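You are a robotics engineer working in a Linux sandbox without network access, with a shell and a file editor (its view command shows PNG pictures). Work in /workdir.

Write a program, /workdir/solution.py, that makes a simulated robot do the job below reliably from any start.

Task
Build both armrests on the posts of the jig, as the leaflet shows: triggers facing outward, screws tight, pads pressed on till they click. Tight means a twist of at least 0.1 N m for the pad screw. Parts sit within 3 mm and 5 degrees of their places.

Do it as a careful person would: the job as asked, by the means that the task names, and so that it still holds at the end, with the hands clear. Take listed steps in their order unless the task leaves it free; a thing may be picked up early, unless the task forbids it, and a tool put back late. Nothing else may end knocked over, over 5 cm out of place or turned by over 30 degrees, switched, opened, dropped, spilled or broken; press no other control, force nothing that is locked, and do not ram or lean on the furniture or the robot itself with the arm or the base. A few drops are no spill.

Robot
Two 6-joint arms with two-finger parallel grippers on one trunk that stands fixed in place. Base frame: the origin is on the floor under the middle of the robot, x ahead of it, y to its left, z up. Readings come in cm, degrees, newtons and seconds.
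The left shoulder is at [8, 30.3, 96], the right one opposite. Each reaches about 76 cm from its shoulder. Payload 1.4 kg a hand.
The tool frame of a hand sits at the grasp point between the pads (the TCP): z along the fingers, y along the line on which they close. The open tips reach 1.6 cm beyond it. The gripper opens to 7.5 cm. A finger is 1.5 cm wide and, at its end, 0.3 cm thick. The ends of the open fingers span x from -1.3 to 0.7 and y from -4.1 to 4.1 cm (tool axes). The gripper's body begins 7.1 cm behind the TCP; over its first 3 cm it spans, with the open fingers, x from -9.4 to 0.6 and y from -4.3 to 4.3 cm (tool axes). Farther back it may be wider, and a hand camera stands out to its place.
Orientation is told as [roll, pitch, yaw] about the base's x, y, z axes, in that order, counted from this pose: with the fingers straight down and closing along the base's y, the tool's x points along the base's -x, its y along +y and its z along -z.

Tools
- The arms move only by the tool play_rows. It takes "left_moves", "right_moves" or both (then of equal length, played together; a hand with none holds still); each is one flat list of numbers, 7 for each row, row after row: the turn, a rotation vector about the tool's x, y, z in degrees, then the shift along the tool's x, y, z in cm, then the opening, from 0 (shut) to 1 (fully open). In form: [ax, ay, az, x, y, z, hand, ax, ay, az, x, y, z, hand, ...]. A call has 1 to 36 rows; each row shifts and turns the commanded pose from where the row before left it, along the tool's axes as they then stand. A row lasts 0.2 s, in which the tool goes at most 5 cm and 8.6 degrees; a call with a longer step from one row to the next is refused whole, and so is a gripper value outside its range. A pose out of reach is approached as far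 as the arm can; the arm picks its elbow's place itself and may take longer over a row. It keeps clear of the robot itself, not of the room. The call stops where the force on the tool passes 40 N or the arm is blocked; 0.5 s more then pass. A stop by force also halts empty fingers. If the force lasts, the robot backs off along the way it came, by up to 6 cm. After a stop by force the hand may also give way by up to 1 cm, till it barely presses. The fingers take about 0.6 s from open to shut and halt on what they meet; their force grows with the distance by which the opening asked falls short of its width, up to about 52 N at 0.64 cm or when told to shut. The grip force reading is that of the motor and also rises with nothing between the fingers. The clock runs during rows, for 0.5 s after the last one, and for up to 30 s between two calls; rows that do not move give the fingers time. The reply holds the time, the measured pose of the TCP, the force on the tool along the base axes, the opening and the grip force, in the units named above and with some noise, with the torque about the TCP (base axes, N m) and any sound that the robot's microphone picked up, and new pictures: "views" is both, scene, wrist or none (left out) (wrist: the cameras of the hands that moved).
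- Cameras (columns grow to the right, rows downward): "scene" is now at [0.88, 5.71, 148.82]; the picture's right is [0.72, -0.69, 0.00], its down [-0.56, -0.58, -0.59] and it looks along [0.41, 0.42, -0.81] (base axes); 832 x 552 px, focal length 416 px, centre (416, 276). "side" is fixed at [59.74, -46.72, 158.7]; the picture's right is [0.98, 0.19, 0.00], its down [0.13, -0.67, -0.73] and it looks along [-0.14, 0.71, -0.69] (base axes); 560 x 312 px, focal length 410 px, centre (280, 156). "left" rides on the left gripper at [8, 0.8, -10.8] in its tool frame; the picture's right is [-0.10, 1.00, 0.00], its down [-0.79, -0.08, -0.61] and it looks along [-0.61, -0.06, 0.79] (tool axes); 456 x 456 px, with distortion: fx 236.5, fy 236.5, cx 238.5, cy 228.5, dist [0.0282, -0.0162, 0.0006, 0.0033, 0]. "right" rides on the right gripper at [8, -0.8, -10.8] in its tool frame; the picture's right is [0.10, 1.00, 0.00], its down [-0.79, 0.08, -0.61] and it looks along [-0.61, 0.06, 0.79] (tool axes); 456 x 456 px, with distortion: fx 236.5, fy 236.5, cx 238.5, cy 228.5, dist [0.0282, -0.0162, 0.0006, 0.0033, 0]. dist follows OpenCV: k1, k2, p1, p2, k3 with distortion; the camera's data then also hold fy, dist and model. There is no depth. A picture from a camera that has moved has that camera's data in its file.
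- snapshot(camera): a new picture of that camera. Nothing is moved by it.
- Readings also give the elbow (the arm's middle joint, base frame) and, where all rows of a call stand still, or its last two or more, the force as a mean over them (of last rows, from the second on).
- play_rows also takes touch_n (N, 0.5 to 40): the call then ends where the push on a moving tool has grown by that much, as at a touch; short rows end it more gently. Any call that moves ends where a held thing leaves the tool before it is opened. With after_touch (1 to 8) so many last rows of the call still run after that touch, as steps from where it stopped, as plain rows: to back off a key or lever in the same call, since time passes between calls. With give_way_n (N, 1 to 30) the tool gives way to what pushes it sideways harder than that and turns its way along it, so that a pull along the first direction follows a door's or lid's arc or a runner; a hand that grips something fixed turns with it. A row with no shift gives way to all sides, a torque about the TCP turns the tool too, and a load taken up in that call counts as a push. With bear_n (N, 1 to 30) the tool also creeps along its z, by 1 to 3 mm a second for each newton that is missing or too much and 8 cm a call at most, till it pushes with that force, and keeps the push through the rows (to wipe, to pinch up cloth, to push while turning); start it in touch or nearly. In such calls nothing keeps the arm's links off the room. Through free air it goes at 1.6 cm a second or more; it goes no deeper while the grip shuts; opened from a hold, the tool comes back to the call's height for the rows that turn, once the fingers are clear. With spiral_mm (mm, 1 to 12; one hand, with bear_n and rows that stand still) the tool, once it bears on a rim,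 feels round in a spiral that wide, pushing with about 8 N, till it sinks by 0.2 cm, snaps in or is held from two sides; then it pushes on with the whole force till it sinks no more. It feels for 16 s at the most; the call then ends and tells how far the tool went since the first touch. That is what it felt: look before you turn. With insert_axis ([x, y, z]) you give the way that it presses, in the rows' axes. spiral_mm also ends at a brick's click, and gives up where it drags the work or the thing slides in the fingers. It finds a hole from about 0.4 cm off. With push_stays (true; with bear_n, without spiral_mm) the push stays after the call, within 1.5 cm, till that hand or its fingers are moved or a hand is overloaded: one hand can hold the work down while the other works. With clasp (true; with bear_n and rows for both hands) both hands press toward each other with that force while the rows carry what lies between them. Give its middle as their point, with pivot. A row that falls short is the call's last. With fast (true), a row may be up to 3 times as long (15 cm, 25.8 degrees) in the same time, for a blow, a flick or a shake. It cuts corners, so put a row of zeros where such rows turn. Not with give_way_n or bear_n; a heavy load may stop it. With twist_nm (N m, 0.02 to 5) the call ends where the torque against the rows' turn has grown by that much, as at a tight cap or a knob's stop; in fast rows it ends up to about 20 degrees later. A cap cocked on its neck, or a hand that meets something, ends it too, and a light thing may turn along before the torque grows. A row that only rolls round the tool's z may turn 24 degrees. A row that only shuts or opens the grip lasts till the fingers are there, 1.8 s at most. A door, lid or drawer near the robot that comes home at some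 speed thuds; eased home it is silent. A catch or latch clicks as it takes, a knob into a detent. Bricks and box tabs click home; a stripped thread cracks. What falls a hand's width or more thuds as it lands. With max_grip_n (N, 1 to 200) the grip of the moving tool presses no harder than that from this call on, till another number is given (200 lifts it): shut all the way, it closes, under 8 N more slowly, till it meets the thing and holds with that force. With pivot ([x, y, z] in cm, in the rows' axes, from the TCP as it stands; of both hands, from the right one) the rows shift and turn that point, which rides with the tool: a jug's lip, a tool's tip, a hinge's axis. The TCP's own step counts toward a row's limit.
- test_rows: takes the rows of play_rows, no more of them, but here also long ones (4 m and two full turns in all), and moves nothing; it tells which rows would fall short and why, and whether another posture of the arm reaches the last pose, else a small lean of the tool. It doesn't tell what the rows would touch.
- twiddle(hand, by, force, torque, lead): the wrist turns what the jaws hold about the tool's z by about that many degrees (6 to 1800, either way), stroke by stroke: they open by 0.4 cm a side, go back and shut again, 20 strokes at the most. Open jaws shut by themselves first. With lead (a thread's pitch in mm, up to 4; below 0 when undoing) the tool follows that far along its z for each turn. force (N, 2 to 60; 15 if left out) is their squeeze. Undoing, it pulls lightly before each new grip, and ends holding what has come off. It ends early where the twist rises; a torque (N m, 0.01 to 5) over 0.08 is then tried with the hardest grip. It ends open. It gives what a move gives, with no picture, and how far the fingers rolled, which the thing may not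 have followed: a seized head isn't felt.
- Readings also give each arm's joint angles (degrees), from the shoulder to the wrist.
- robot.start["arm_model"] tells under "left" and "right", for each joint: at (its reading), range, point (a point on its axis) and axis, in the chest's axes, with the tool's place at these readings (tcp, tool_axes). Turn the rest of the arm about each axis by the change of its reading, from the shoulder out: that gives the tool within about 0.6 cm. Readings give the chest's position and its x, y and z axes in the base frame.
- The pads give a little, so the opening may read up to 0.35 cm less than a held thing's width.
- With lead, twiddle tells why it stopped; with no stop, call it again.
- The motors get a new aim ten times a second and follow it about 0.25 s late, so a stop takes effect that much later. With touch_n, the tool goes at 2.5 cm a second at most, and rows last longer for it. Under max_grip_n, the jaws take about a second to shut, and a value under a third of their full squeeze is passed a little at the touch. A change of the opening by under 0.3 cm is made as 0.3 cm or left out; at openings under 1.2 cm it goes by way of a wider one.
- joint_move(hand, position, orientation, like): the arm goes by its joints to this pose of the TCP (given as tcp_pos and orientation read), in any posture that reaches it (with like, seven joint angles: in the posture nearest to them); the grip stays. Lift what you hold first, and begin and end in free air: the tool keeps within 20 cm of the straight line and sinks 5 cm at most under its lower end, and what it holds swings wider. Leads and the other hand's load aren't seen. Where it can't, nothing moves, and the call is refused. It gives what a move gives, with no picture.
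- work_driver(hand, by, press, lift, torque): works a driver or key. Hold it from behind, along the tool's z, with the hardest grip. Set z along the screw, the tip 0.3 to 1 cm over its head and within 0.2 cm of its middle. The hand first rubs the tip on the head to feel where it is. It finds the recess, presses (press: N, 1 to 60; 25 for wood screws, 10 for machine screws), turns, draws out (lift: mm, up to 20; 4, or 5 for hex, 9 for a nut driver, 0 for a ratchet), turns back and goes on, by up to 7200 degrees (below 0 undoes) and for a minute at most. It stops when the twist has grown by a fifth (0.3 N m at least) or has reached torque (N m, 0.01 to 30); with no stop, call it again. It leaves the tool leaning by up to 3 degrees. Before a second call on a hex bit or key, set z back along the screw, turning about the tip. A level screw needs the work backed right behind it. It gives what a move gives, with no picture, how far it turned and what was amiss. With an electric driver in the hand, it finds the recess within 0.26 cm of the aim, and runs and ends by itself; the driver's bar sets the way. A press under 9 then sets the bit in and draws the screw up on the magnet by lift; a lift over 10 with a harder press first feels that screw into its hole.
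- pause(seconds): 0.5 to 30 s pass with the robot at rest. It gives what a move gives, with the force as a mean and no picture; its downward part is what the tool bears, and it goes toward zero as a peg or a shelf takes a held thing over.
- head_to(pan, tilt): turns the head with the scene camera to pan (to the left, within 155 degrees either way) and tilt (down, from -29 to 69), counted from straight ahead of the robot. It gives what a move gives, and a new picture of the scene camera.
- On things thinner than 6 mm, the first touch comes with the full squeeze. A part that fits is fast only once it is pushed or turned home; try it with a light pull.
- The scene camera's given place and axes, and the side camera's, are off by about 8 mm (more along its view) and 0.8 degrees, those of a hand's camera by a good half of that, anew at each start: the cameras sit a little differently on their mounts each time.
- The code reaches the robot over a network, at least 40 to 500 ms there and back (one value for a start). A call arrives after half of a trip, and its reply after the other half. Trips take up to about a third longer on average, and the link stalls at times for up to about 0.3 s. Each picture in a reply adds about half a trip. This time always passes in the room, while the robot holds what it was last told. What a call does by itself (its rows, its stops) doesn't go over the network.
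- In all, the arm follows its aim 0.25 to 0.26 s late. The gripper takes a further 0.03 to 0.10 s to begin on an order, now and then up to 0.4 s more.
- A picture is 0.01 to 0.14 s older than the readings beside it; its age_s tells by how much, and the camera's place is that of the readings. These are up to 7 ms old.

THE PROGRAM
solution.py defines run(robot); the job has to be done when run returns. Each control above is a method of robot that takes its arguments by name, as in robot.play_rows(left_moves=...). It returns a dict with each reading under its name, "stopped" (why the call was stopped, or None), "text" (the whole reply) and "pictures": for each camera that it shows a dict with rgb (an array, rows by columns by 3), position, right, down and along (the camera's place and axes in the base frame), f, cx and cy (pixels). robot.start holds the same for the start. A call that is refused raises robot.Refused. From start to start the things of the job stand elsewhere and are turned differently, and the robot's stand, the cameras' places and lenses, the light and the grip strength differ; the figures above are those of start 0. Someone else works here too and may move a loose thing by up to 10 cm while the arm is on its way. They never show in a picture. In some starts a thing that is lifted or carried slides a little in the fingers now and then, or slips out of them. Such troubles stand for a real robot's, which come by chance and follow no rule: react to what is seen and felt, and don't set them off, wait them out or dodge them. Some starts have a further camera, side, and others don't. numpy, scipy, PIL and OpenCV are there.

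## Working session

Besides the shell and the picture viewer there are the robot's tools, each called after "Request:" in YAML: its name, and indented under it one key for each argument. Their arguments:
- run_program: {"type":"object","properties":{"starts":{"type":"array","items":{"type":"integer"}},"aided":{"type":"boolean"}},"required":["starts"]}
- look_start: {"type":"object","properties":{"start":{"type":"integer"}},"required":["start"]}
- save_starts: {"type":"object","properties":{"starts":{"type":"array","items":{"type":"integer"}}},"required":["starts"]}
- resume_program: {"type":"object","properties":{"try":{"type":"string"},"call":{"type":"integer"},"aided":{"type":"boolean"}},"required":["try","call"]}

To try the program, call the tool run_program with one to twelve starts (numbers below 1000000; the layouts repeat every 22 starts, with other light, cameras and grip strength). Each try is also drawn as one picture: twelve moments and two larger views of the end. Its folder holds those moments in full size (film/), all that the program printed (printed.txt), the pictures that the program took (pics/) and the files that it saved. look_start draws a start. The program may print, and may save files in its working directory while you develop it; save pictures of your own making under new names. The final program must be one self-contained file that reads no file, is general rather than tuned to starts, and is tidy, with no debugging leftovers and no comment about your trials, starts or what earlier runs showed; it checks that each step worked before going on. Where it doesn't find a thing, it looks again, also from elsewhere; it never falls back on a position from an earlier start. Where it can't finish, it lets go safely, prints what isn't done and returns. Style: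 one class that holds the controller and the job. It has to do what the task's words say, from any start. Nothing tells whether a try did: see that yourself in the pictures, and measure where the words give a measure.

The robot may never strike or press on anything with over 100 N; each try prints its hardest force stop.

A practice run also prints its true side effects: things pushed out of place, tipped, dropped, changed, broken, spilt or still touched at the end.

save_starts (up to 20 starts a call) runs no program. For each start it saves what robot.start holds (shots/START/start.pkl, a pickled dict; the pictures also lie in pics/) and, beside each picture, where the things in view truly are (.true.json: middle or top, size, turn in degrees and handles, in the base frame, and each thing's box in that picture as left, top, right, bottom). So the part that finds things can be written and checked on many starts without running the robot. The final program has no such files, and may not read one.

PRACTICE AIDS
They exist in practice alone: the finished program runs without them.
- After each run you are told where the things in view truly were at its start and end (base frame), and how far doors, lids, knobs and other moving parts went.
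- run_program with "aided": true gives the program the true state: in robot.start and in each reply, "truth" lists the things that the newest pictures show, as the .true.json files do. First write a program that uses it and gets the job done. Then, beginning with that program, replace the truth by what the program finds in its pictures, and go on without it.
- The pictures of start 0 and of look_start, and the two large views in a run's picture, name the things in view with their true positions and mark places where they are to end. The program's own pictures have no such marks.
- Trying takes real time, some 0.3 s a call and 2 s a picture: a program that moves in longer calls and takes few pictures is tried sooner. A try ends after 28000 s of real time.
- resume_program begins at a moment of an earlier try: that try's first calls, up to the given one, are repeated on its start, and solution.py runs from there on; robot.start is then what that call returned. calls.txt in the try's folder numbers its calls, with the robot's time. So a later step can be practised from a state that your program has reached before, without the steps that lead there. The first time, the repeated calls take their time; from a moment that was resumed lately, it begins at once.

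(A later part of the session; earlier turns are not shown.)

Request:
resume_program:
  try: "056_start22"
  call: 70
  aided: true

```text
start 22: the program ran to its end; ended at 439 s after 15 calls; force stops 0; side effects: none; picture: runs/058_start22/film.png
truly, at the start (base frame, cm): arm column middle [53.2, 47.9, 78.2], turned 48.0 degrees; height trigger middle [26.8, 25.3, 74.8], turned 42.0 degrees; trigger spring middle [38.7, 48.8, 74.9], turned 171.0 degrees; pad plate middle [36.1, 60.2, 74.5], turned -79.0 degrees; arm column middle [47.5, 9.8, 78.2], turned -137.0 degrees; height trigger middle [32.9, 18.8, 74.8], turned -41.0 degrees; trigger spring middle [41.4, 15.6, 74.9], turned 41.0 degrees; pad plate middle [64.1, 21.6, 74.5], turned 52.0 degrees; pad screw middle [26.5, 30.7, 74.4], turned -60.0 degrees; pad screw middle [55.6, 20.0, 74.4], turned -3.0 degrees; arm pad middle [14.4, 65.3, 75.4], turned 147.0 degrees; pad screw middle [47.1, 15.9, 74.4], turned -155.0 degrees; pad screw middle [60.9, 37.3, 74.4], turned -163.0 degrees; arm pad middle [79.4, 14.6, 75.4], turned 148.0 degrees
truly, at the end (base frame, cm): arm column middle [53.2, 47.9, 78.2], turned 48.0 degrees; height trigger middle [26.8, 25.3, 74.8], turned 42.0 degrees; trigger spring middle [38.7, 48.8, 74.9], turned 171.0 degrees; pad plate middle [36.1, 60.2, 74.5], turned -79.0 degrees; arm column middle [44.1, 11.1, 78.2], turned -111.0 degrees; height trigger middle [32.9, 18.8, 74.8], turned -41.0 degrees; trigger spring middle [41.4, 15.6, 74.9], turned 41.0 degrees; pad plate middle [64.1, 21.6, 74.5], turned 52.0 degrees; pad screw middle [26.5, 30.7, 74.4], turned -60.0 degrees; pad screw middle [55.6, 20.0, 74.4], turned -3.0 degrees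; arm pad middle [14.4, 65.3, 75.4], turned 147.0 degrees; pad screw middle [47.1, 15.9, 74.4], turned -155.0 degrees; arm pad middle [79.8, 14.2, 75.4], turned 152.0 degrees; cross screwdriver middle [75.8, 30.2, 84.1], turned -45.0 degrees; edge strip middle [80.0, 3.6, 74.4], turned -45.0 degrees; electric cross screwdriver middle [69.8, 36.2, 89.9], turned -45.0 degrees
truly, parts that move: way bar (green end pushed in: it drives in; red: o slides from -5 (shut) to 5 (open) mm: 5 at the start, 5 to 5 on the way, 5 at the end
70 pad [80 14 74] 148.38
71 stock [80 14] [('pad', 80, 14, 0.74)]
71 pad [80 14 74] 148.45
71 press 1.18 left [19 83 51 -26 79 -79]
78 stock [72 14] [('pad', 80, 14, 0.53), ('pla', 64, 22, 0.83)]
78 pad [80 14 74] 153.27
78 press 1.12 left [19 88 42 -21 79 -79]
85 stock [73 14] [('pad', 80, 14, 0.69), ('pla', 64, 21, 0.84)]
85 pad [80 14 74] 152.42
85 END t=439 real=42 cpu=3
```

```bash
cd /workdir; python3 - <<'E'
from off2 import *
D=load('runs/056_start22/state_inventory.pkl');L=pickle.load(open('runs/058_start22/log.pkl','rb'));a=D.arms['left']
for i in range(71,79):
    restore(D,L,i,[]);c,k,d,st=L[i];q=D.joints(a);hand,links=D.body(a,q,0)
    print(i,len(k.get('left_moves',[]))//7,fmt(q),'tip',fmt(apply(D.tool(a),FINGER_ENDS)),'aim-read',fmt(st['left']['aim']-st['left']['read']),d['left_wrist_force'],'low %.1f %.1f'%((hand[:,2]-hand[:,3])[2*len(FINGER):].min()-TABLE,(links[:,2]-links[:,3]).min()-TABLE))
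E
```

```text
71 13 [24 57 61 18 111 -108] tip [69 14 89] aim-read [-0.03 0.60 -1.28 0.45 0.22 -0.15] [0.7, -0.7, 0.2] low 13.0 20.2
72 11 [19 78 55 -25 80 -79] tip [76 7.64 81] aim-read [0.11 0.93 -0.56 0.98 -0.78 0.69] [4.8, -1.6, -0.5] low 4.7 8.7
73 3 [19 78 55 -25 79 -79] tip [76 7.49 81] aim-read [-0.02 -0.02 -0.23 -0.40 0.62 -0.47] [1.4, -0.6, -0.5] low 4.4 8.6
74 11 [19 84 51 -27 78 -79] tip [76 7.27 77] aim-read [0.10 0.03 -0.12 1.02 0.42 -0.12] [1.0, 0.3, 0.0] low 1.3 5.4
75 2 [19 83 51 -27 78 -79] tip [76 7.27 77] aim-read [0.03 1.86 1.11 6.53 0.49 0.78] [6.9, -3.3, 2.1] low 1.1 5.3
76 31 [19 63 102 -52 78 -78] tip [63 11 74] aim-read [0.11 1.24 0.59 3.03 1.00 0.47] [1.6, -0.2, 1.8] low -0.7 4.2
77 13 [19 58 104 -51 78 -78] tip [64 11 79] aim-read [0.27 -0.10 -0.27 -1.15 1.11 -0.36] [-0.7, 0.0, -0.6] low 3.2 7.7
78 17 [25 53 61 40 103 -113] tip [63 13 86] aim-read [0.50 -1.42 1.30 -1.45 1.26 0.50] [-0.7, 0.5, 0.3] low 14.1 21.7
```

View /workdir/runs/058_start22/film.png

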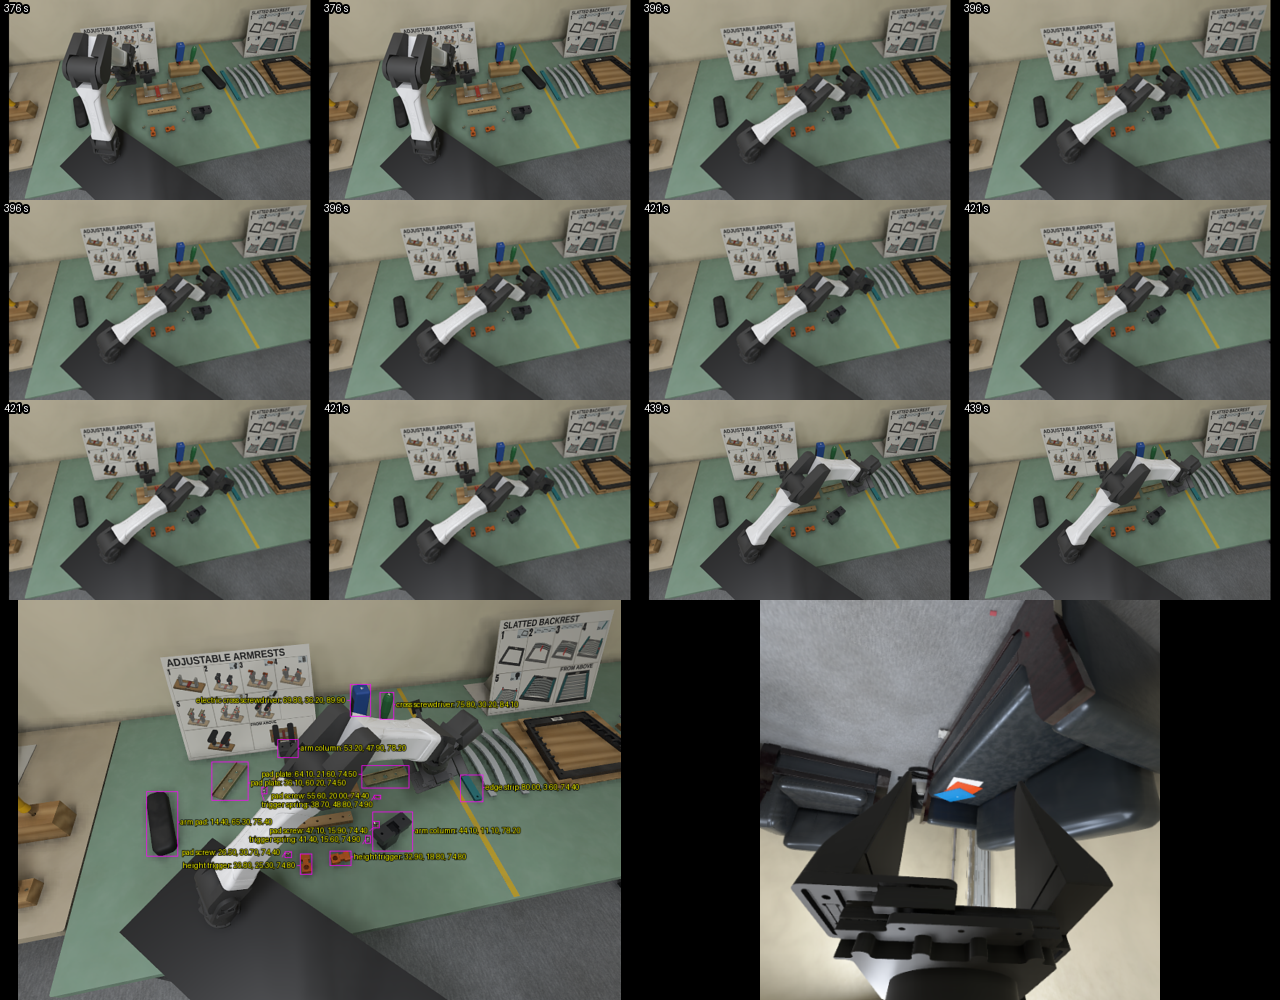

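```bash
cd /workdir; cat > x14.py <<'E'
from devb import *
def run(robot):
    D=Dev(robot,'/workdir/runs/056_start22/state_inventory.pkl');arm=D.arms['left']
    try:
        pad=max(D.loose('pad'),key=lambda t:t.pose[0,3])
        for rolls,N,across in (((-105,),8,-1.5),((105,),8,-1.5),((-45,45),8,0),((-90,90),8,-2.6)):
            v,pad=D.look_at(pad);D.note('pad',pad.pose[:3,3],yaw_of(pad.pose))
            p2=body('pad',pad.pose@shift(x=across));things=D.things;D.things=[t for t in things if t is not pad]
            o=[(c,arm,T) for c,T in D.touches(arm,p2,8.3,rolls)];D.things=things
            if not o: D.note('none');continue
            _,tool=D.touch(o);way=4*unit(arm.base[:2,3]-tool[:2,3])
            D.bear(arm,inverse(arm,tool),FINGER_ENDS,4);D.bear(arm,inverse(arm,tool),FINGER_ENDS,N)
            D.note('on',apply(inv(pad.pose)@D.tool(arm),FINGER_ENDS),D.reply['left_wrist_force'])
            try: D.line(arm,shift(*way)@tool,step=.3,learn=0,push=(FINGER_ENDS,[*.6*N*unit(way),-N]))
            except Trouble as e: D.note(e)
            D.note('off',apply(inv(pad.pose)@D.tool(arm),FINGER_ENDS),D.reply['left_wrist_force'])
            D.line(arm,shift(z=3)@D.tool(arm),learn=0);pad.distance=np.inf
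        v,pad=D.look_at(pad);D.note('pad',pad.pose[:3,3],yaw_of(pad.pose))
    except Exception: D.note('FAILED',traceback.format_exc()[-700:])
    finally: D.save();print(open('notes.txt').read()[-3000:])
E
```

```text
(no output)
```

Request:
resume_program:
  try: "056_start22"
  call: 70
  aided: true

```text
start 22: the program ran to its end; ended at 410 s after 7 calls; force stops 0; side effects: green bench is still touched; picture: runs/059_start22/film.png
truly, at the start (base frame, cm): arm column middle [53.2, 47.9, 78.2], turned 48.0 degrees; height trigger middle [26.8, 25.3, 74.8], turned 42.0 degrees; trigger spring middle [38.7, 48.8, 74.9], turned 171.0 degrees; pad plate middle [36.1, 60.2, 74.5], turned -79.0 degrees; arm column middle [47.5, 9.8, 78.2], turned -137.0 degrees; height trigger middle [32.9, 18.8, 74.8], turned -41.0 degrees; trigger spring middle [41.4, 15.6, 74.9], turned 41.0 degrees; pad plate middle [64.1, 21.6, 74.5], turned 52.0 degrees; pad screw middle [26.5, 30.7, 74.4], turned -60.0 degrees; pad screw middle [55.6, 20.0, 74.4], turned -3.0 degrees; arm pad middle [14.4, 65.3, 75.4], turned 147.0 degrees; pad screw middle [47.1, 15.9, 74.4], turned -155.0 degrees; pad screw middle [60.9, 37.3, 74.4], turned -163.0 degrees; arm pad middle [79.4, 14.6, 75.4], turned 148.0 degrees
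truly, at the end (base frame, cm): arm column middle [53.2, 47.9, 78.2], turned 48.0 degrees; height trigger middle [26.8, 25.3, 74.8], turned 42.0 degrees; trigger spring middle [38.7, 48.8, 74.9], turned 171.0 degrees; pad plate middle [36.1, 60.2, 74.5], turned -79.0 degrees; arm column middle [47.5, 9.8, 78.2], turned -137.0 degrees; height trigger middle [32.9, 18.8, 74.8], turned -41.0 degrees; trigger spring middle [41.4, 15.6, 74.9], turned 41.0 degrees; pad plate middle [64.1, 21.6, 74.5], turned 52.0 degrees; pad screw middle [26.5, 30.7, 74.4], turned -60.0 degrees; pad screw middle [55.6, 20.0, 74.4], turned -3.0 degrees; arm pad middle [14.4, 65.3, 75.4], turned 147.0 degrees; pad screw middle [47.1, 15.9, 74.4], turned -155.0 degrees; arm pad middle [79.5, 14.6, 75.4], turned 149.0 degrees; edge strip middle [80.0, 3.6, 74.4], turned -45.0 degrees; back slat middle [84.6, 1.1, 75.4], turned 45.0 degrees; back slat middle [88.1, -2.4, 75.4], turned 45.0 degrees
truly, parts that move: way bar (green end pushed in: it drives in; red: o slides from -5 (shut) to 5 (open) mm: 5 at the start, 5 to 5 on the way, 5 at the end
71 stock [80 14] [('pad', 80, 14, 0.74)]
71 pad [80 14 74] 148.49
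71 press 3.07 left [20 89 31 1.29 106 115]
76 !! stopped stopped in row 2 (left hand): the arm was blocked (hand on something outside); the commanded pose is now the measured one []
76 on [-2.00 7.91 3.45] [3.9, -1.5, 0.8]
77 !! stopped stopped in row 24 (left hand): the arm was blocked (hand on something outside); the commanded pose is now the measured one []
77 the left arm was stopped: stopped in row 24 (left hand): the arm was blocked (hand on something outside); the commanded pose is now the measured one
77 off [3.97 9.43 0.56] [7.8, -5.5, 0.6]
77 FAILED Traceback (most recent call last):
  File "/workdir/x14.py", line 17, in run
    D.line(arm,shift(z=3)@D.tool(arm),learn=0);pad.distance=np.inf
    ~~~~~~^^^^^^^^^^^^^^^^^^^^^^^^^^^^^^^^^^^^
  File "/tmp/SRC.py", line 1075, in line
    raise Trouble('a straight move is out of reach')
devb.Trouble: a straight move is out of reach

77 END t=410 real=18 cpu=1
```

```bash
cd /workdir; cp -r src src_drag; python3 - <<'E'
from ed import *
between('f_job.py',"    def touches(","        for newtons in","""    def press_home(self, pad):
        \"\"\"Press on the middle of a pad with shut fingers, harder each time, till it clicks.\"\"\"
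        top, options = apply(pad.pose, [0, 0, PAD_HEIGHT]), []
        tools = np.array([pinch(*top, heading, tilt) for heading in range(-80, 81, 10) for tilt in range(0, 61, 4)])
        for arm in self.arms.values():
            for tool, cost in zip(tools, self.grasp_costs(arm, pad, tools, 0, 2.5)):
                if np.isfinite(cost):
                    q = inverse(arm, tool)
                    way = apply(tool, FINGER_ENDS) - link_poses(arm, q)[2][:3, 3]
                    force = np.r_[way[:2] / max(-way[2], norm(way[:2]) / 0.4), -1]
                    options.append((cost + 30 * abs(self.lead(arm, q, (FINGER_ENDS, force))).max(), arm, tool, force))
        if not options:
            raise Trouble('no hand reaches the top of the pad')
        cost, arm, tool, force = min(options, key=first)
        self.note('press', cost, arm.name, inverse(arm, tool), force)
        self.park(self.other(arm))
        self.travel(arm, shift(z=2.5) @ tool)
        self.jaws(arm, 0, 20)
        self.line(arm, shift(z=-0.2) @ tool, learn=0)
""")
between('g_main.py',"        if thing.kind == 'pad' and self.pick_costs","        end = self.rider","")
# drawing back by the shoulder alone works in every posture
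between('g_main.py',"            for _ in range(5):\n                higher","        for arm in self.arms.values():\n            if arm.held and","""            for _ in range(5):
                if self.clearance(arm, self.joints(arm), partner=False) < 1:
                    higher = inverse(arm, shift(z=2) @ self.tool(arm))
                    self.drive(arm, [higher if joint_room(higher) > 0 else self.joints(arm) - [0, 2, 0, 0, 0, 0]], learn=0)
""")
E
sed -i 's/from x14 import run/from full import run/' solution.py; python3 - <<'E'
from off2 import *
import time
# route timing and heights with the new headroom rule, on recorded travels
for r in (17,20,21):
    D=load(f'runs/056_start{r}/'+('state_inventory.pkl' if r!=20 else 'state_0044.pkl'));D.out=open('/dev/null','w')
    for a in D.arms.values(): a.read=PARKED-a.offset
    rng=np.random.default_rng(1);res=[]
    for k in range(14):
        c=D.cells[rng.integers(len(D.cells))];a=D.arms['left' if c[1]>0 else 'right']
        o=D.other(a);o.read=PARKED-o.offset
        for extra in (0,7,15):
            q,rays=D.viewpoints(a,c,17+extra,23+extra)
            if len(q) and unit(rays)[:,2].max()>.5: break
        if not len(q): res.append('none');continue
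        j=unit(rays)[:,2].argmax();t=time.time();w=D.route(a,q[j]);res.append('%d/%.0f/%.2f:%s(%.1fs)'%(len(q),norm(rays[j]),unit(rays)[j,2],w and len(w),time.time()-t));a.read=q[j]-a.offset
    print(r,*res)
E
```

```text
17 8/23/0.98:1(0.0s) 4/23/0.96:1(0.0s) 1/23/0.79:2(0.0s) 25/28/0.83:3(0.1s) 50/27/0.99:2(0.1s) 408/30/1.00:1(0.0s) 105/27/0.98:1(0.0s) 21/29/0.82:3(0.1s) 153/25/1.00:2(0.1s) 5/23/0.94:1(0.0s) none 3/23/0.95:2(0.1s) 7/23/0.93:1(0.0s) 129/24/0.98:1(0.0s)
20 1/23/0.85:2(0.1s) 1/23/0.95:1(0.0s) 178/26/0.99:2(0.0s) 23/28/0.81:2(0.1s) 3/22/0.96:2(0.2s) 4/23/0.96:2(0.1s) 152/27/0.99:3(0.1s) 18/28/0.83:2(0.2s) 6/23/0.98:2(0.1s) 2/23/0.99:1(0.0s) 93/25/0.94:2(0.0s) 6/23/0.92:2(0.1s) 1/22/0.92:1(0.0s) 25/28/0.96:2(0.1s)
21 238/26/0.99:3(0.1s) 407/28/1.00:1(0.0s) 1/22/0.76:3(0.1s) 20/30/0.84:3(0.1s) 130/26/1.00:3(0.1s) 4/23/0.99:1(0.0s) 208/30/0.97:1(0.0s) none 11/22/0.95:1(0.0s) 5/23/0.98:2(0.1s) 97/27/0.98:1(0.0s) none 6/23/0.99:1(0.0s) 87/25/0.93:3(0.1s)
```

```bash
cd /workdir; python3 - <<'E'
from ed import *
sub('d_look.py',"""        self.unseen[norm(self.cells - place) < 10] *= 0.5
""","""        self.unseen[norm(self.cells - place) < 10] *= 0.5
        distance = max(distance, self.headroom() + 14)
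""")
E
cat > mk.py <<'E'
"""Builds final.py from src/, without the development notes."""
import ast,glob,re
src=''.join(open(f).read() for f in sorted(glob.glob('/workdir/src/*.py')))
tree=ast.parse(src);lines=src.split('\n');drop=set()
for n in ast.walk(tree):
    if isinstance(n,ast.Expr) and isinstance(n.value,ast.Call) and isinstance(n.value.func,ast.Attribute) and n.value.func.attr in('note','checkpoint'):
        drop|=set(range(n.lineno-1,n.end_lineno))
body='\n'.join(l for k,l in enumerate(lines) if k not in drop).rstrip('\n')
head='''"""Builds both armrests on the posts of the jig.

The head camera finds the jig and the parts, and pictures of the jig calibrate the arms and their cameras. One hand
brings each part to its seat while the cameras of both hands watch it. The electric driver tightens the screws till its
clutch clicks, and the pads are pressed on till they snap home.
"""
'''
out=head+body+'\n\n\ndef run(robot):\n    ArmrestBuilder(robot).run()\n'
compile(out,'final.py','exec');open('/workdir/final.py','w').write(out);print(len(out.split('\n')),'lines')
E
python3 mk.py; python3 -m pyflakes final.py 2>&1 | head -20; cp -r src src_v4
```

```text
2209 lines
python3.13: No module named pyflakes
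```

Request:
run_program:
  starts: [12,14,17,18,19,20,26,7,15,21]
  aided: true

```text
start 12: the program ran to its end; ended at 2522 s after 952 calls; force stops 0; side effects: none; picture: runs/060_start12/film.png
truly, at the start (base frame, cm): arm column middle [51.2, 33.4, 78.2], turned 56.0 degrees; height trigger middle [49.2, -26.6, 74.8], turned -43.0 degrees; trigger spring middle [51.1, -18.6, 74.9], turned 17.0 degrees; pad plate middle [59.3, 10.5, 74.5], turned -67.0 degrees; arm column middle [41.5, -28.9, 78.2], turned -162.0 degrees; height trigger middle [30.7, -30.3, 74.8], turned -26.0 degrees; pad plate middle [56.0, -37.4, 74.5], turned 74.0 degrees; pad screw middle [47.4, 11.0, 74.4], turned -39.0 degrees; pad screw middle [57.6, -34.8, 74.9], turned 63.0 degrees; arm pad middle [59.2, 21.4, 75.4], turned -94.0 degrees; pad screw middle [38.9, -8.9, 74.4], turned -150.0 degrees; arm pad middle [50.7, -51.3, 75.4], turned -85.0 degrees; short gas lift middle [41.6, 61.5, 84.1], turned -90.0 degrees; plate screw middle [38.5, 71.5, 75.8], turned -90.0 degrees; cross screwdriver middle [60.5, 60.2, 84.1], turned -90.0 degrees; plate screw middle [41.9, 71.5, 75.8], turned -90.0 degrees
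truly, at the end (base frame, cm): arm column middle [60.6, -6.0, 81.7], turned 90.0 degrees; height trigger middle [60.6, -4.7, 85.1], turned 90.0 degrees; pad plate middle [60.5, -20.1, 86.4], turned -90.0 degrees; arm column middle [60.6, -20.0, 81.7], turned -90.0 degrees; height trigger middle [60.6, -21.4, 85.1], turned -90.0 degrees; pad plate middle [60.5, -6.0, 86.4], turned 90.0 degrees; arm pad middle [60.5, -6.0, 87.3], turned -90.0 degrees; arm pad middle [60.5, -20.1, 87.3], turned -90.0 degrees
truly, parts that move: electric cross screwdriver shaft turns from 0 (shut) to 360 (open) degrees: 0 at the start, -9633.3 to 0 on the way, -9633.1 at the end; way bar (green end pushed in: it drives in; red: o slides from -5 (shut) to 5 (open) mm: 5 at the start, 5 to 5 on the way, 5 at the end
Setback while trying to mount a screw: the screw is not in the fingers

start 14: the program ran to its end; ended at 1522 s after 503 calls; force stops 0; side effects: none; picture: runs/060_start14/film.png
truly, at the start (base frame, cm): arm column middle [54.2, 31.7, 78.2], turned -125.0 degrees; height trigger middle [42.3, 20.0, 74.8], turned -30.0 degrees; trigger spring middle [31.6, 13.2, 74.9], turned 105.0 degrees; pad plate middle [57.7, 21.4, 74.5], turned -102.0 degrees; arm column middle [57.4, -16.2, 78.2], turned 69.0 degrees; height trigger middle [43.8, -16.8, 74.8], turned 89.0 degrees; trigger spring middle [41.7, -26.1, 74.9], turned -49.0 degrees; pad plate middle [54.7, -25.4, 74.5], turned -86.0 degrees; pad screw middle [66.5, 13.4, 74.4], turned -91.0 degrees; pad screw middle [43.6, 14.0, 74.4], turned 78.0 degrees; arm pad middle [55.8, 49.9, 75.4], turned -115.0 degrees; pad screw middle [38.6, -12.0, 74.4], turned -152.0 degrees; arm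 pad middle [40.0, -36.8, 75.4], turned 82.0 degrees; short gas lift middle [36.6, 76.5, 84.1], turned -90.0 degrees; edge strip middle [54.1, -44.0, 74.4], turned -90.0 degrees; back slat middle [55.6, -49.0, 75.4], turned 0.0 degrees
truly, at the end (base frame, cm): arm column middle [55.6, -5.0, 81.7], turned -90.0 degrees; height trigger middle [55.6, -6.4, 85.1], turned -90.0 degrees; pad plate middle [55.5, 9.0, 86.4], turned -89.0 degrees; arm column middle [55.6, 9.0, 81.7], turned 90.0 degrees; height trigger middle [55.6, 10.4, 85.1], turned 89.0 degrees; pad plate middle [55.5, -5.1, 86.4], turned -89.0 degrees; pad screw middle [63.0, 12.8, 74.4], turned 137.0 degrees; arm pad middle [55.8, 49.9, 75.4], turned -115.0 degrees; arm pad middle [40.0, -36.8, 75.4], turned 82.0 degrees; leaflet middle [83.1, 18.0, 87.3], turned -82.0 degrees; electric cross screwdriver middle [70.0, -13.8, 89.9], turned -90.0 degrees; cross screwdriver middle [70.0, -22.3, 84.1], turned -90.0 degrees
truly, parts that move: way bar (green end pushed in: it drives in; red: o slides from -5 (shut) to 5 (open) mm: 5 at the start, 5 to 5 on the way, 5 at the end; electric cross screwdriver shaft turns from 0 (shut) to 360 (open) degrees: 0 at the start, 0 to 0 on the way, 0 at the end
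Setback while trying to mount a column: the screw is not in the fingers
Setback while trying to mount a screw: no grasp brings the screw to its place
Setback while trying to mount a screw: no grasp brings the screw to its place
Setback while trying to mount a screw: no grasp brings the screw to its place
Setback while trying to mount a screw: no grasp brings the screw to its place

start 17: the program ran to its end; ended at 2435 s after 921 calls; force stops 0; side effects: none; picture: runs/060_start17/film.png
truly, at the start (base frame, cm): arm column middle [58.3, 18.5, 78.2], turned 112.0 degrees; height trigger middle [36.2, 6.9, 74.8], turned -20.0 degrees; pad plate middle [36.8, 24.5, 74.5], turned -93.0 degrees; arm column middle [59.5, -18.9, 78.2], turned -171.0 degrees; height trigger middle [34.2, -30.4, 74.8], turned -33.0 degrees; trigger spring middle [44.5, -35.6, 74.9], turned 90.0 degrees; pad plate middle [56.1, -33.2, 74.5], turned -64.0 degrees; pad screw middle [41.4, 23.1, 75.1], turned 52.0 degrees; pad screw middle [38.6, -1.1, 74.4], turned -107.0 degrees; arm pad middle [47.4, 39.5, 75.4], turned -152.0 degrees; pad screw middle [43.0, -28.9, 74.4], turned -89.0 degrees; pad screw middle [47.5, 11.9, 74.4], turned 122.0 degrees; arm pad middle [37.9, -17.3, 75.4], turned 114.0 degrees; edge strip middle [54.1, -49.0, 74.4], turned -90.0 degrees; back slat middle [55.6, -54.0, 75.4], turned 0.0 degrees; back slat middle [55.6, -59.0, 75.4], turned 0.0 degrees
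truly, at the end (base frame, cm): arm column middle [55.6, 3.9, 81.7], turned 90.0 degrees; height trigger middle [55.6, -11.3, 85.1], turned -90.0 degrees; pad plate middle [55.5, 3.9, 86.4], turned -90.0 degrees; arm column middle [55.6, -10.0, 81.7], turned -90.0 degrees; height trigger middle [55.6, 5.3, 85.1], turned 90.0 degrees; pad plate middle [55.7, -10.0, 86.4], turned -91.0 degrees; arm pad middle [55.5, 3.9, 87.3], turned -90.0 degrees; arm pad middle [55.7, -10.0, 87.3], turned 90.0 degrees
truly, parts that move: way bar (green end pushed in: it drives in; red: o slides from -5 (shut) to 5 (open) mm: 5 at the start, 5 to 5 on the way, 5 at the end; electric cross screwdriver shaft turns from 0 (shut) to 360 (open) degrees: 0 at the start, -9694.5 to 0.1 on the way, -9694.4 at the end

start 18: the program ran to its end; ended at 1679 s after 488 calls; force stops 0; side effects: none; picture: runs/060_start18/film.png
truly, at the start (base frame, cm): arm column middle [42.8, 54.7, 78.2], turned -59.0 degrees; height trigger middle [27.1, 40.0, 74.8], turned 83.0 degrees; trigger spring middle [24.6, 48.5, 74.9], turned -162.0 degrees; pad plate middle [35.4, 57.8, 74.5], turned -49.0 degrees; arm column middle [61.9, 29.3, 78.2], turned -139.0 degrees; height trigger middle [51.9, 12.4, 74.8], turned 131.0 degrees; trigger spring middle [51.4, 21.3, 74.9], turned -9.0 degrees; pad plate middle [67.9, 17.9, 74.5], turned -40.0 degrees; arm pad middle [19.0, 68.9, 75.4], turned 148.0 degrees; pad screw middle [20.8, 33.7, 74.4], turned 34.0 degrees; pad screw middle [52.1, 6.1, 74.4], turned 134.0 degrees; arm pad middle [64.1, -0.5, 75.4], turned -57.0 degrees; electric cross screwdriver middle [69.8, 36.2, 89.9], turned -45.0 degrees
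truly, at the end (base frame, cm): arm column middle [53.5, 32.2, 81.7], turned -45.0 degrees; height trigger middle [42.6, 43.1, 85.1], turned 135.0 degrees; pad plate middle [53.5, 32.2, 86.4], turned -45.0 degrees; arm column middle [43.5, 42.1, 81.7], turned 135.0 degrees; height trigger middle [54.4, 31.3, 85.1], turned -46.0 degrees; pad plate middle [43.5, 42.1, 86.4], turned -44.0 degrees; arm pad middle [19.0, 68.9, 75.4], turned 148.0 degrees; pad screw middle [20.8, 33.7, 74.4], turned 34.0 degrees; arm pad middle [64.1, -0.5, 75.4], turned -57.0 degrees; leaflet middle [49.6, 74.4, 87.3], turned -41.0 degrees
truly, parts that move: way bar (green end pushed in: it drives in; red: o slides from -5 (shut) to 5 (open) mm: 5 at the start, 5 to 5 on the way, 5 at the end; electric cross screwdriver shaft turns from 0 (shut) to 360 (open) degrees: 0 at the start, 0 to 0 on the way, 0 at the end
Setback while trying to mount a column: no column was found
Setback while trying to mount a spring: the left arm was stopped: out of reach
Setback while trying to mount a plate: the plate is not in the fingers
Setback while trying to mount a plate: the plate is not in the fingers
Setback while trying to mount a screw: the left arm was stopped: out of reach

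start 19: the program ran to its end; ended at 2297 s after 769 calls; force stops 1, the hardest at 40 N; side effects: ar drivers power is still touched; picture: runs/060_start19/film.png
truly, at the start (base frame, cm): arm column middle [49.5, 39.4, 78.2], turned -4.0 degrees; height trigger middle [34.6, 22.5, 74.8], turned 14.0 degrees; trigger spring middle [48.1, -6.7, 74.9], turned 94.0 degrees; pad plate middle [61.2, 22.3, 74.5], turned -94.0 degrees; arm column middle [66.5, 2.7, 78.2], turned -164.0 degrees; height trigger middle [33.0, -0.1, 74.8], turned 43.0 degrees; trigger spring middle [53.7, -45.3, 74.9], turned 122.0 degrees; pad plate middle [48.3, -27.9, 74.5], turned -95.0 degrees; pad screw middle [42.8, 7.9, 74.4], turned 46.0 degrees; pad screw middle [57.1, -20.2, 74.4], turned -56.0 degrees; arm pad middle [64.6, 39.9, 75.4], turned 11.0 degrees; pad screw middle [36.8, -14.0, 74.4], turned -141.0 degrees; pad screw middle [38.6, 18.4, 74.4], turned 140.0 degrees; arm pad middle [49.7, -36.8, 75.4], turned 90.0 degrees; electric cross screwdriver middle [70.0, -18.8, 89.9], turned -90.0 degrees; cross screwdriver middle [70.0, -27.3, 84.1], turned -90.0 degrees
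truly, at the end (base frame, cm): arm column middle [55.6, 4.0, 81.7], turned 91.0 degrees; height trigger middle [55.6, -11.4, 85.1], turned -89.0 degrees; trigger spring middle [55.6, 4.0, 85.8], turned 124.0 degrees; pad plate middle [55.6, 3.9, 86.4], turned -88.0 degrees; arm column middle [55.6, -10.0, 81.7], turned -89.0 degrees; height trigger middle [55.6, 5.3, 85.1], turned 91.0 degrees; trigger spring middle [55.6, -10.0, 85.8], turned 172.0 degrees; pad plate middle [55.6, -10.0, 86.4], turned -88.0 degrees; pad screw middle [52.0, 3.9, 86.3], turned -155.0 degrees; pad screw middle [52.0, -10.1, 86.3], turned -150.0 degrees; arm pad middle [64.6, 39.9, 75.4], turned 11.0 degrees; pad screw middle [59.2, -10.0, 86.3], turned 177.0 degrees; pad screw middle [59.2, 4.0, 86.3], turned -175.0 degrees; arm pad middle [49.7, -36.8, 75.4], turned 90.0 degrees; way bar (green end pushed in: it drives in; red: o middle [69.4, -18.9, 90.7], slid to 0.5 (shut -0.5, open 0.5); electric cross screwdriver middle [69.9, -18.9, 95.8], turned -90.0 degrees
truly, parts that move: way bar (green end pushed in: it drives in; red: o slides from -5 (shut) to 5 (open) mm: 5 at the start, 5 to 5 on the way, 5 at the end; electric cross screwdriver shaft turns from 0 (shut) to 360 (open) degrees: 0 at the start, 0 to 0 on the way, 0 at the end
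Setback while trying to find the jig and build the armrests: the right arm was stopped: stopped in row 34 (right hand): the force on the tool passed its limit at 40 N (the readings are from after the stop); the commanded pose is now the measured one
Setback while trying to mount a trigger: the trigger is no longer where it was
Setback while trying to tighten the screws: the right arm was stopped: stopped in row 2 (right hand): the arm was blocked; the commanded pose is now the measured one
Setback while trying to find the parts: the right arm was stopped: stopped in row 1 (right hand): the arm was blocked; the commanded pose is now the measured one
Setback while trying to find the parts: the right arm was stopped: stopped in row 2 (right hand): the arm was blocked; the commanded pose is now the measured one

start 20: the program ran to its end; ended at 2261 s after 982 calls; force stops 0; side effects: none; picture: runs/060_start20/film.png
truly, at the start (base frame, cm): arm column middle [58.1, 15.9, 78.2], turned 70.0 degrees; height trigger middle [46.6, 5.9, 74.8], turned -129.0 degrees; trigger spring middle [35.9, -17.0, 74.9], turned 69.0 degrees; pad plate middle [38.2, 17.0, 74.5], turned -21.0 degrees; arm column middle [34.9, -24.5, 78.2], turned 6.0 degrees; height trigger middle [37.2, 3.9, 74.8], turned 120.0 degrees; trigger spring middle [27.1, -22.5, 74.9], turned 118.0 degrees; pad plate middle [53.8, -27.9, 74.5], turned -62.0 degrees; pad screw middle [42.1, -24.4, 74.4], turned 158.0 degrees; pad screw middle [24.1, -29.8, 74.4], turned 137.0 degrees; arm pad middle [47.1, 39.8, 75.4], turned -120.0 degrees; pad screw middle [42.4, -20.6, 74.4], turned 77.0 degrees; pad screw middle [23.1, -22.0, 74.4], turned 115.0 degrees; arm pad middle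 [44.6, -44.1, 75.4], turned -113.0 degrees; short gas lift middle [36.6, 66.5, 84.1], turned -90.0 degrees; cross screwdriver middle [55.5, 65.2, 84.1], turned -90.0 degrees
truly, at the end (base frame, cm): arm column middle [55.6, -1.0, 81.7], turned 90.0 degrees; height trigger middle [55.6, -16.3, 85.1], turned -90.0 degrees; pad plate middle [55.6, -15.0, 86.4], turned -90.0 degrees; arm column middle [55.6, -15.0, 81.7], turned -90.0 degrees; height trigger middle [55.7, 0.3, 85.1], turned 89.0 degrees; pad plate middle [55.6, -1.0, 86.4], turned -88.0 degrees; arm pad middle [55.6, -1.0, 87.3], turned 91.0 degrees; arm pad middle [55.6, -15.0, 87.3], turned -90.0 degrees
truly, parts that move: way bar (green end pushed in: it drives in; red: o slides from -5 (shut) to 5 (open) mm: 5 at the start, 5 to 5 on the way, 5 at the end; electric cross screwdriver shaft turns from 0 (shut) to 360 (open) degrees: 0 at the start, -35499.4 to 0 on the way, -35499.3 at the end
Setback while trying to mount a trigger: the trigger is no longer where it was
Setback while trying to mount a trigger: a straight move is out of reach
Setback while trying to find the parts: the trigger is not in the fingers

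start 26: the program ran to its end; ended at 4385 s after 1204 calls; force stops 0; side effects: none; picture: runs/060_start26/film.png
truly, at the start (base frame, cm): arm column middle [58.1, 27.5, 78.2], turned 154.0 degrees; height trigger middle [36.6, 5.4, 74.8], turned 42.0 degrees; trigger spring middle [48.6, 27.9, 74.9], turned 7.0 degrees; pad plate middle [35.7, 20.1, 74.5], turned -159.0 degrees; arm column middle [62.6, -35.0, 78.2], turned 179.0 degrees; height trigger middle [46.5, 14.4, 74.8], turned 38.0 degrees; trigger spring middle [37.1, -11.1, 74.9], turned 28.0 degrees; pad plate middle [57.0, -25.0, 74.5], turned -92.0 degrees; pad screw middle [47.9, -20.2, 74.4], turned -49.0 degrees; arm pad middle [42.5, 46.0, 75.4], turned 128.0 degrees; pad screw middle [43.5, 20.3, 74.4], turned 167.0 degrees; pad screw middle [46.7, -9.3, 74.4], turned 114.0 degrees; arm pad middle [47.2, -35.6, 75.4], turned -102.0 degrees; edge strip middle [59.1, -44.0, 74.4], turned -90.0 degrees; back slat middle [60.6, -49.0, 75.4], turned 0.0 degrees; back slat middle [60.6, -54.0, 75.4], turned 0.0 degrees
truly, at the end (base frame, cm): arm column middle [60.6, 9.0, 81.7], turned 90.0 degrees; height trigger middle [60.5, 10.4, 85.1], turned 90.0 degrees; trigger spring middle [60.6, 9.0, 85.8], turned -8.0 degrees; pad plate middle [60.7, 9.1, 86.4], turned -89.0 degrees; arm column middle [60.6, -5.0, 81.7], turned -89.0 degrees; height trigger middle [60.6, -6.3, 85.1], turned -89.0 degrees; pad plate middle [60.5, -4.9, 86.4], turned -88.0 degrees; pad screw middle [68.0, 8.5, 74.4], turned 56.0 degrees; arm pad middle [42.5, 46.0, 75.4], turned 128.0 degrees; pad screw middle [64.2, 9.0, 86.3], turned -165.0 degrees; pad screw middle [57.0, 9.0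, 86.3], turned -164.0 degrees; arm pad middle [47.2, -35.6, 75.4], turned -102.0 degrees; leaflet middle [81.6, 19.8, 87.3], turned -86.0 degrees; electric cross screwdriver middle [75.0, -13.7, 89.9], turned -90.0 degrees; cross screwdriver middle [75.0, -22.2, 84.1], turned -90.0 degrees
truly, parts that move: way bar (green end pushed in: it drives in; red: o slides from -5 (shut) to 5 (open) mm: 5 at the start, 5 to 5 on the way, 5 at the end; electric cross screwdriver shaft turns from 0 (shut) to 360 (open) degrees: 0 at the start, 0 to 0 on the way, 0 at the end
Setback while trying to mount a screw: the screw does not go in
Setback while trying to mount a screw: no grasp brings the screw to its place
Setback while trying to mount a screw: no grasp brings the screw to its place
Setback while trying to mount a screw: no grasp brings the screw to its place
Setback while trying to mount a screw: no grasp brings the screw to its place

start 7: the program ran to its end; ended at 2712 s after 929 calls; force stops 0; side effects: none; picture: runs/060_start7/film.png
truly, at the start (base frame, cm): arm column middle [45.8, 10.3, 78.2], turned -106.0 degrees; height trigger middle [33.4, 2.4, 74.8], turned -93.0 degrees; trigger spring middle [55.2, 11.0, 74.9], turned 106.0 degrees; pad plate middle [55.7, 19.2, 74.5], turned -86.0 degrees; arm column middle [48.7, -23.8, 78.2], turned -83.0 degrees; height trigger middle [29.5, -31.9, 74.8], turned -118.0 degrees; trigger spring middle [45.2, 0.8, 74.9], turned -39.0 degrees; pad plate middle [53.6, -32.7, 74.5], turned -88.0 degrees; pad screw middle [32.0, 25.4, 74.4], turned 139.0 degrees; pad screw middle [57.1, 17.9, 75.1], turned 52.0 degrees; arm pad middle [51.8, 36.2, 75.4], turned 32.0 degrees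; pad screw middle [28.7, 10.5, 74.4], turned 135.0 degrees; arm pad middle [55.3, -44.9, 75.4], turned 92.0 degrees; edge strip middle [54.1, -54.0, 74.4], turned -90.0 degrees; back slat middle [55.6, -59.0, 75.4], turned 0.0 degrees; back slat middle [55.6, -64.0, 75.4], turned 0.0 degrees
truly, at the end (base frame, cm): arm column middle [55.6, -1.0, 81.7], turned 90.0 degrees; height trigger middle [55.6, -16.4, 85.1], turned -90.0 degrees; pad plate middle [55.6, -0.9, 86.4], turned 90.0 degrees; arm column middle [55.6, -15.0, 81.7], turned -90.0 degrees; height trigger middle [55.6, 0.4, 85.1], turned 90.0 degrees; pad plate middle [55.6, -15.0, 86.4], turned -90.0 degrees; arm pad middle [55.6, -0.9, 87.3], turned 90.0 degrees; arm pad middle [55.6, -15.0, 87.3], turned 90.0 degrees
truly, parts that move: electric cross screwdriver shaft turns from 0 (shut) to 360 (open) degrees: 0 at the start, -9701.5 to 0 on the way, -9701 at the end; way bar (green end pushed in: it drives in; red: o slides from -5 (shut) to 5 (open) mm: 5 at the start, 5 to 5 on the way, 5 at the end
Setback while trying to mount a column: the column is not in the fingers
Setback while trying to mount a plate: the plate is not in the fingers
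Setback while trying to mount a pad: the pad is not in the fingers

start 15: the program ran to its end; ended at 2906 s after 1165 calls; force stops 0; side effects: none; picture: runs/060_start15/film.png
truly, at the start (base frame, cm): arm column middle [53.0, 12.6, 78.2], turned -160.0 degrees; height trigger middle [28.6, 18.0, 74.8], turned -32.0 degrees; trigger spring middle [37.9, 25.6, 74.9], turned 23.0 degrees; pad plate middle [51.2, 24.0, 74.5], turned -90.0 degrees; arm column middle [44.3, -20.6, 78.2], turned 93.0 degrees; height trigger middle [31.6, -25.9, 74.8], turned 36.0 degrees; trigger spring middle [32.3, -20.9, 74.9], turned 37.0 degrees; pad plate middle [53.4, -29.0, 74.5], turned -87.0 degrees; pad screw middle [59.8, -19.1, 74.4], turned -14.0 degrees; pad screw middle [48.5, 3.3, 74.4], turned 9.0 degrees; arm pad middle [53.7, 39.2, 75.4], turned -43.0 degrees; pad screw middle [46.9, 23.7, 74.7], turned 77.0 degrees; pad screw middle [37.8, -15.6, 74.4], turned 172.0 degrees; arm pad middle [40.6, -40.0, 75.4], turned -109.0 degrees; short gas lift middle [36.6, 71.5, 84.1], turned -90.0 degrees; cross screwdriver middle [55.5, 70.2, 84.1], turned -90.0 degrees
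truly, at the end (base frame, cm): arm column middle [55.6, -10.0, 81.7], turned -90.0 degrees; height trigger middle [55.6, -11.4, 85.1], turned -90.0 degrees; pad plate middle [55.7, 3.8, 86.4], turned -90.0 degrees; arm column middle [55.6, 3.9, 81.7], turned 90.0 degrees; height trigger middle [55.6, 5.3, 85.1], turned 90.0 degrees; pad plate middle [55.6, -10.0, 86.4], turned -91.0 degrees; arm pad middle [55.7, 3.8, 87.3], turned -90.0 degrees; arm pad middle [55.6, -10.0, 87.3], turned -90.0 degrees
truly, parts that move: way bar (green end pushed in: it drives in; red: o slides from -5 (shut) to 5 (open) mm: 5 at the start, 5 to 5 on the way, 5 at the end; electric cross screwdriver shaft turns from 0 (shut) to 360 (open) degrees: 0 at the start, -9672.8 to 0 on the way, -9672.8 at the end

start 21: the program ran to its end; ended at 2682 s after 1125 calls; force stops 0; side effects: none; picture: runs/060_start21/film.png
truly, at the start (base frame, cm): arm column middle [32.5, 24.0, 78.2], turned 176.0 degrees; height trigger middle [40.8, 31.3, 74.8], turned -73.0 degrees; trigger spring middle [50.9, 33.9, 74.9], turned 138.0 degrees; pad plate middle [49.3, 42.0, 74.5], turned -87.0 degrees; arm column middle [58.8, -3.2, 78.2], turned -113.0 degrees; height trigger middle [35.0, 9.9, 74.8], turned -79.0 degrees; trigger spring middle [50.5, -2.1, 74.9], turned -106.0 degrees; pad plate middle [36.6, -17.3, 74.5], turned -168.0 degrees; pad screw middle [28.9, 35.7, 74.4], turned 45.0 degrees; pad screw middle [65.4, 16.9, 74.4], turned 120.0 degrees; arm pad middle [39.7, 60.0, 75.4], turned -169.0 degrees; pad screw middle [63.7, 20.2, 74.4], turned -100.0 degrees; pad screw middle [47.2, -8.5, 74.4], turned 124.0 degrees; arm pad middle [60.7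, -21.3, 75.4], turned -78.0 degrees; back slat middle [55.6, -39.0, 75.4], turned 0.0 degrees; back slat middle [55.6, -44.0, 75.4], turned 0.0 degrees
truly, at the end (base frame, cm): arm column middle [55.6, 10.0, 81.7], turned -90.0 degrees; height trigger middle [55.7, 25.4, 85.1], turned 90.0 degrees; pad plate middle [55.7, 24.2, 86.4], turned -92.0 degrees; arm column middle [55.6, 24.0, 81.7], turned 90.0 degrees; height trigger middle [55.6, 8.6, 85.1], turned -91.0 degrees; pad plate middle [55.6, 9.9, 86.4], turned -90.0 degrees; pad screw middle [27.7, 29.0, 74.4], turned 144.0 degrees; arm pad middle [39.7, 60.0, 75.4], turned -169.0 degrees; pad screw middle [52.0, 9.9, 86.3], turned -179.0 degrees; arm pad middle [60.7, -21.3, 75.4], turned -78.0 degrees
truly, parts that move: way bar (green end pushed in: it drives in; red: o slides from -5 (shut) to 5 (open) mm: 5 at the start, 5 to 5 on the way, 5 at the end; electric cross screwdriver shaft turns from 0 (shut) to 360 (open) degrees: 0 at the start, 0 to 0 on the way, 0 at the end
Setback while trying to mount a screw: the screw does not go in
Setback while trying to mount a screw: the screw does not go in
Setback while trying to mount a screw: no grasp brings the screw to its place
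Setback while trying to mount a screw: no grasp brings the screw to its place
Setback while trying to mount a screw: no grasp brings the screw to its place
```

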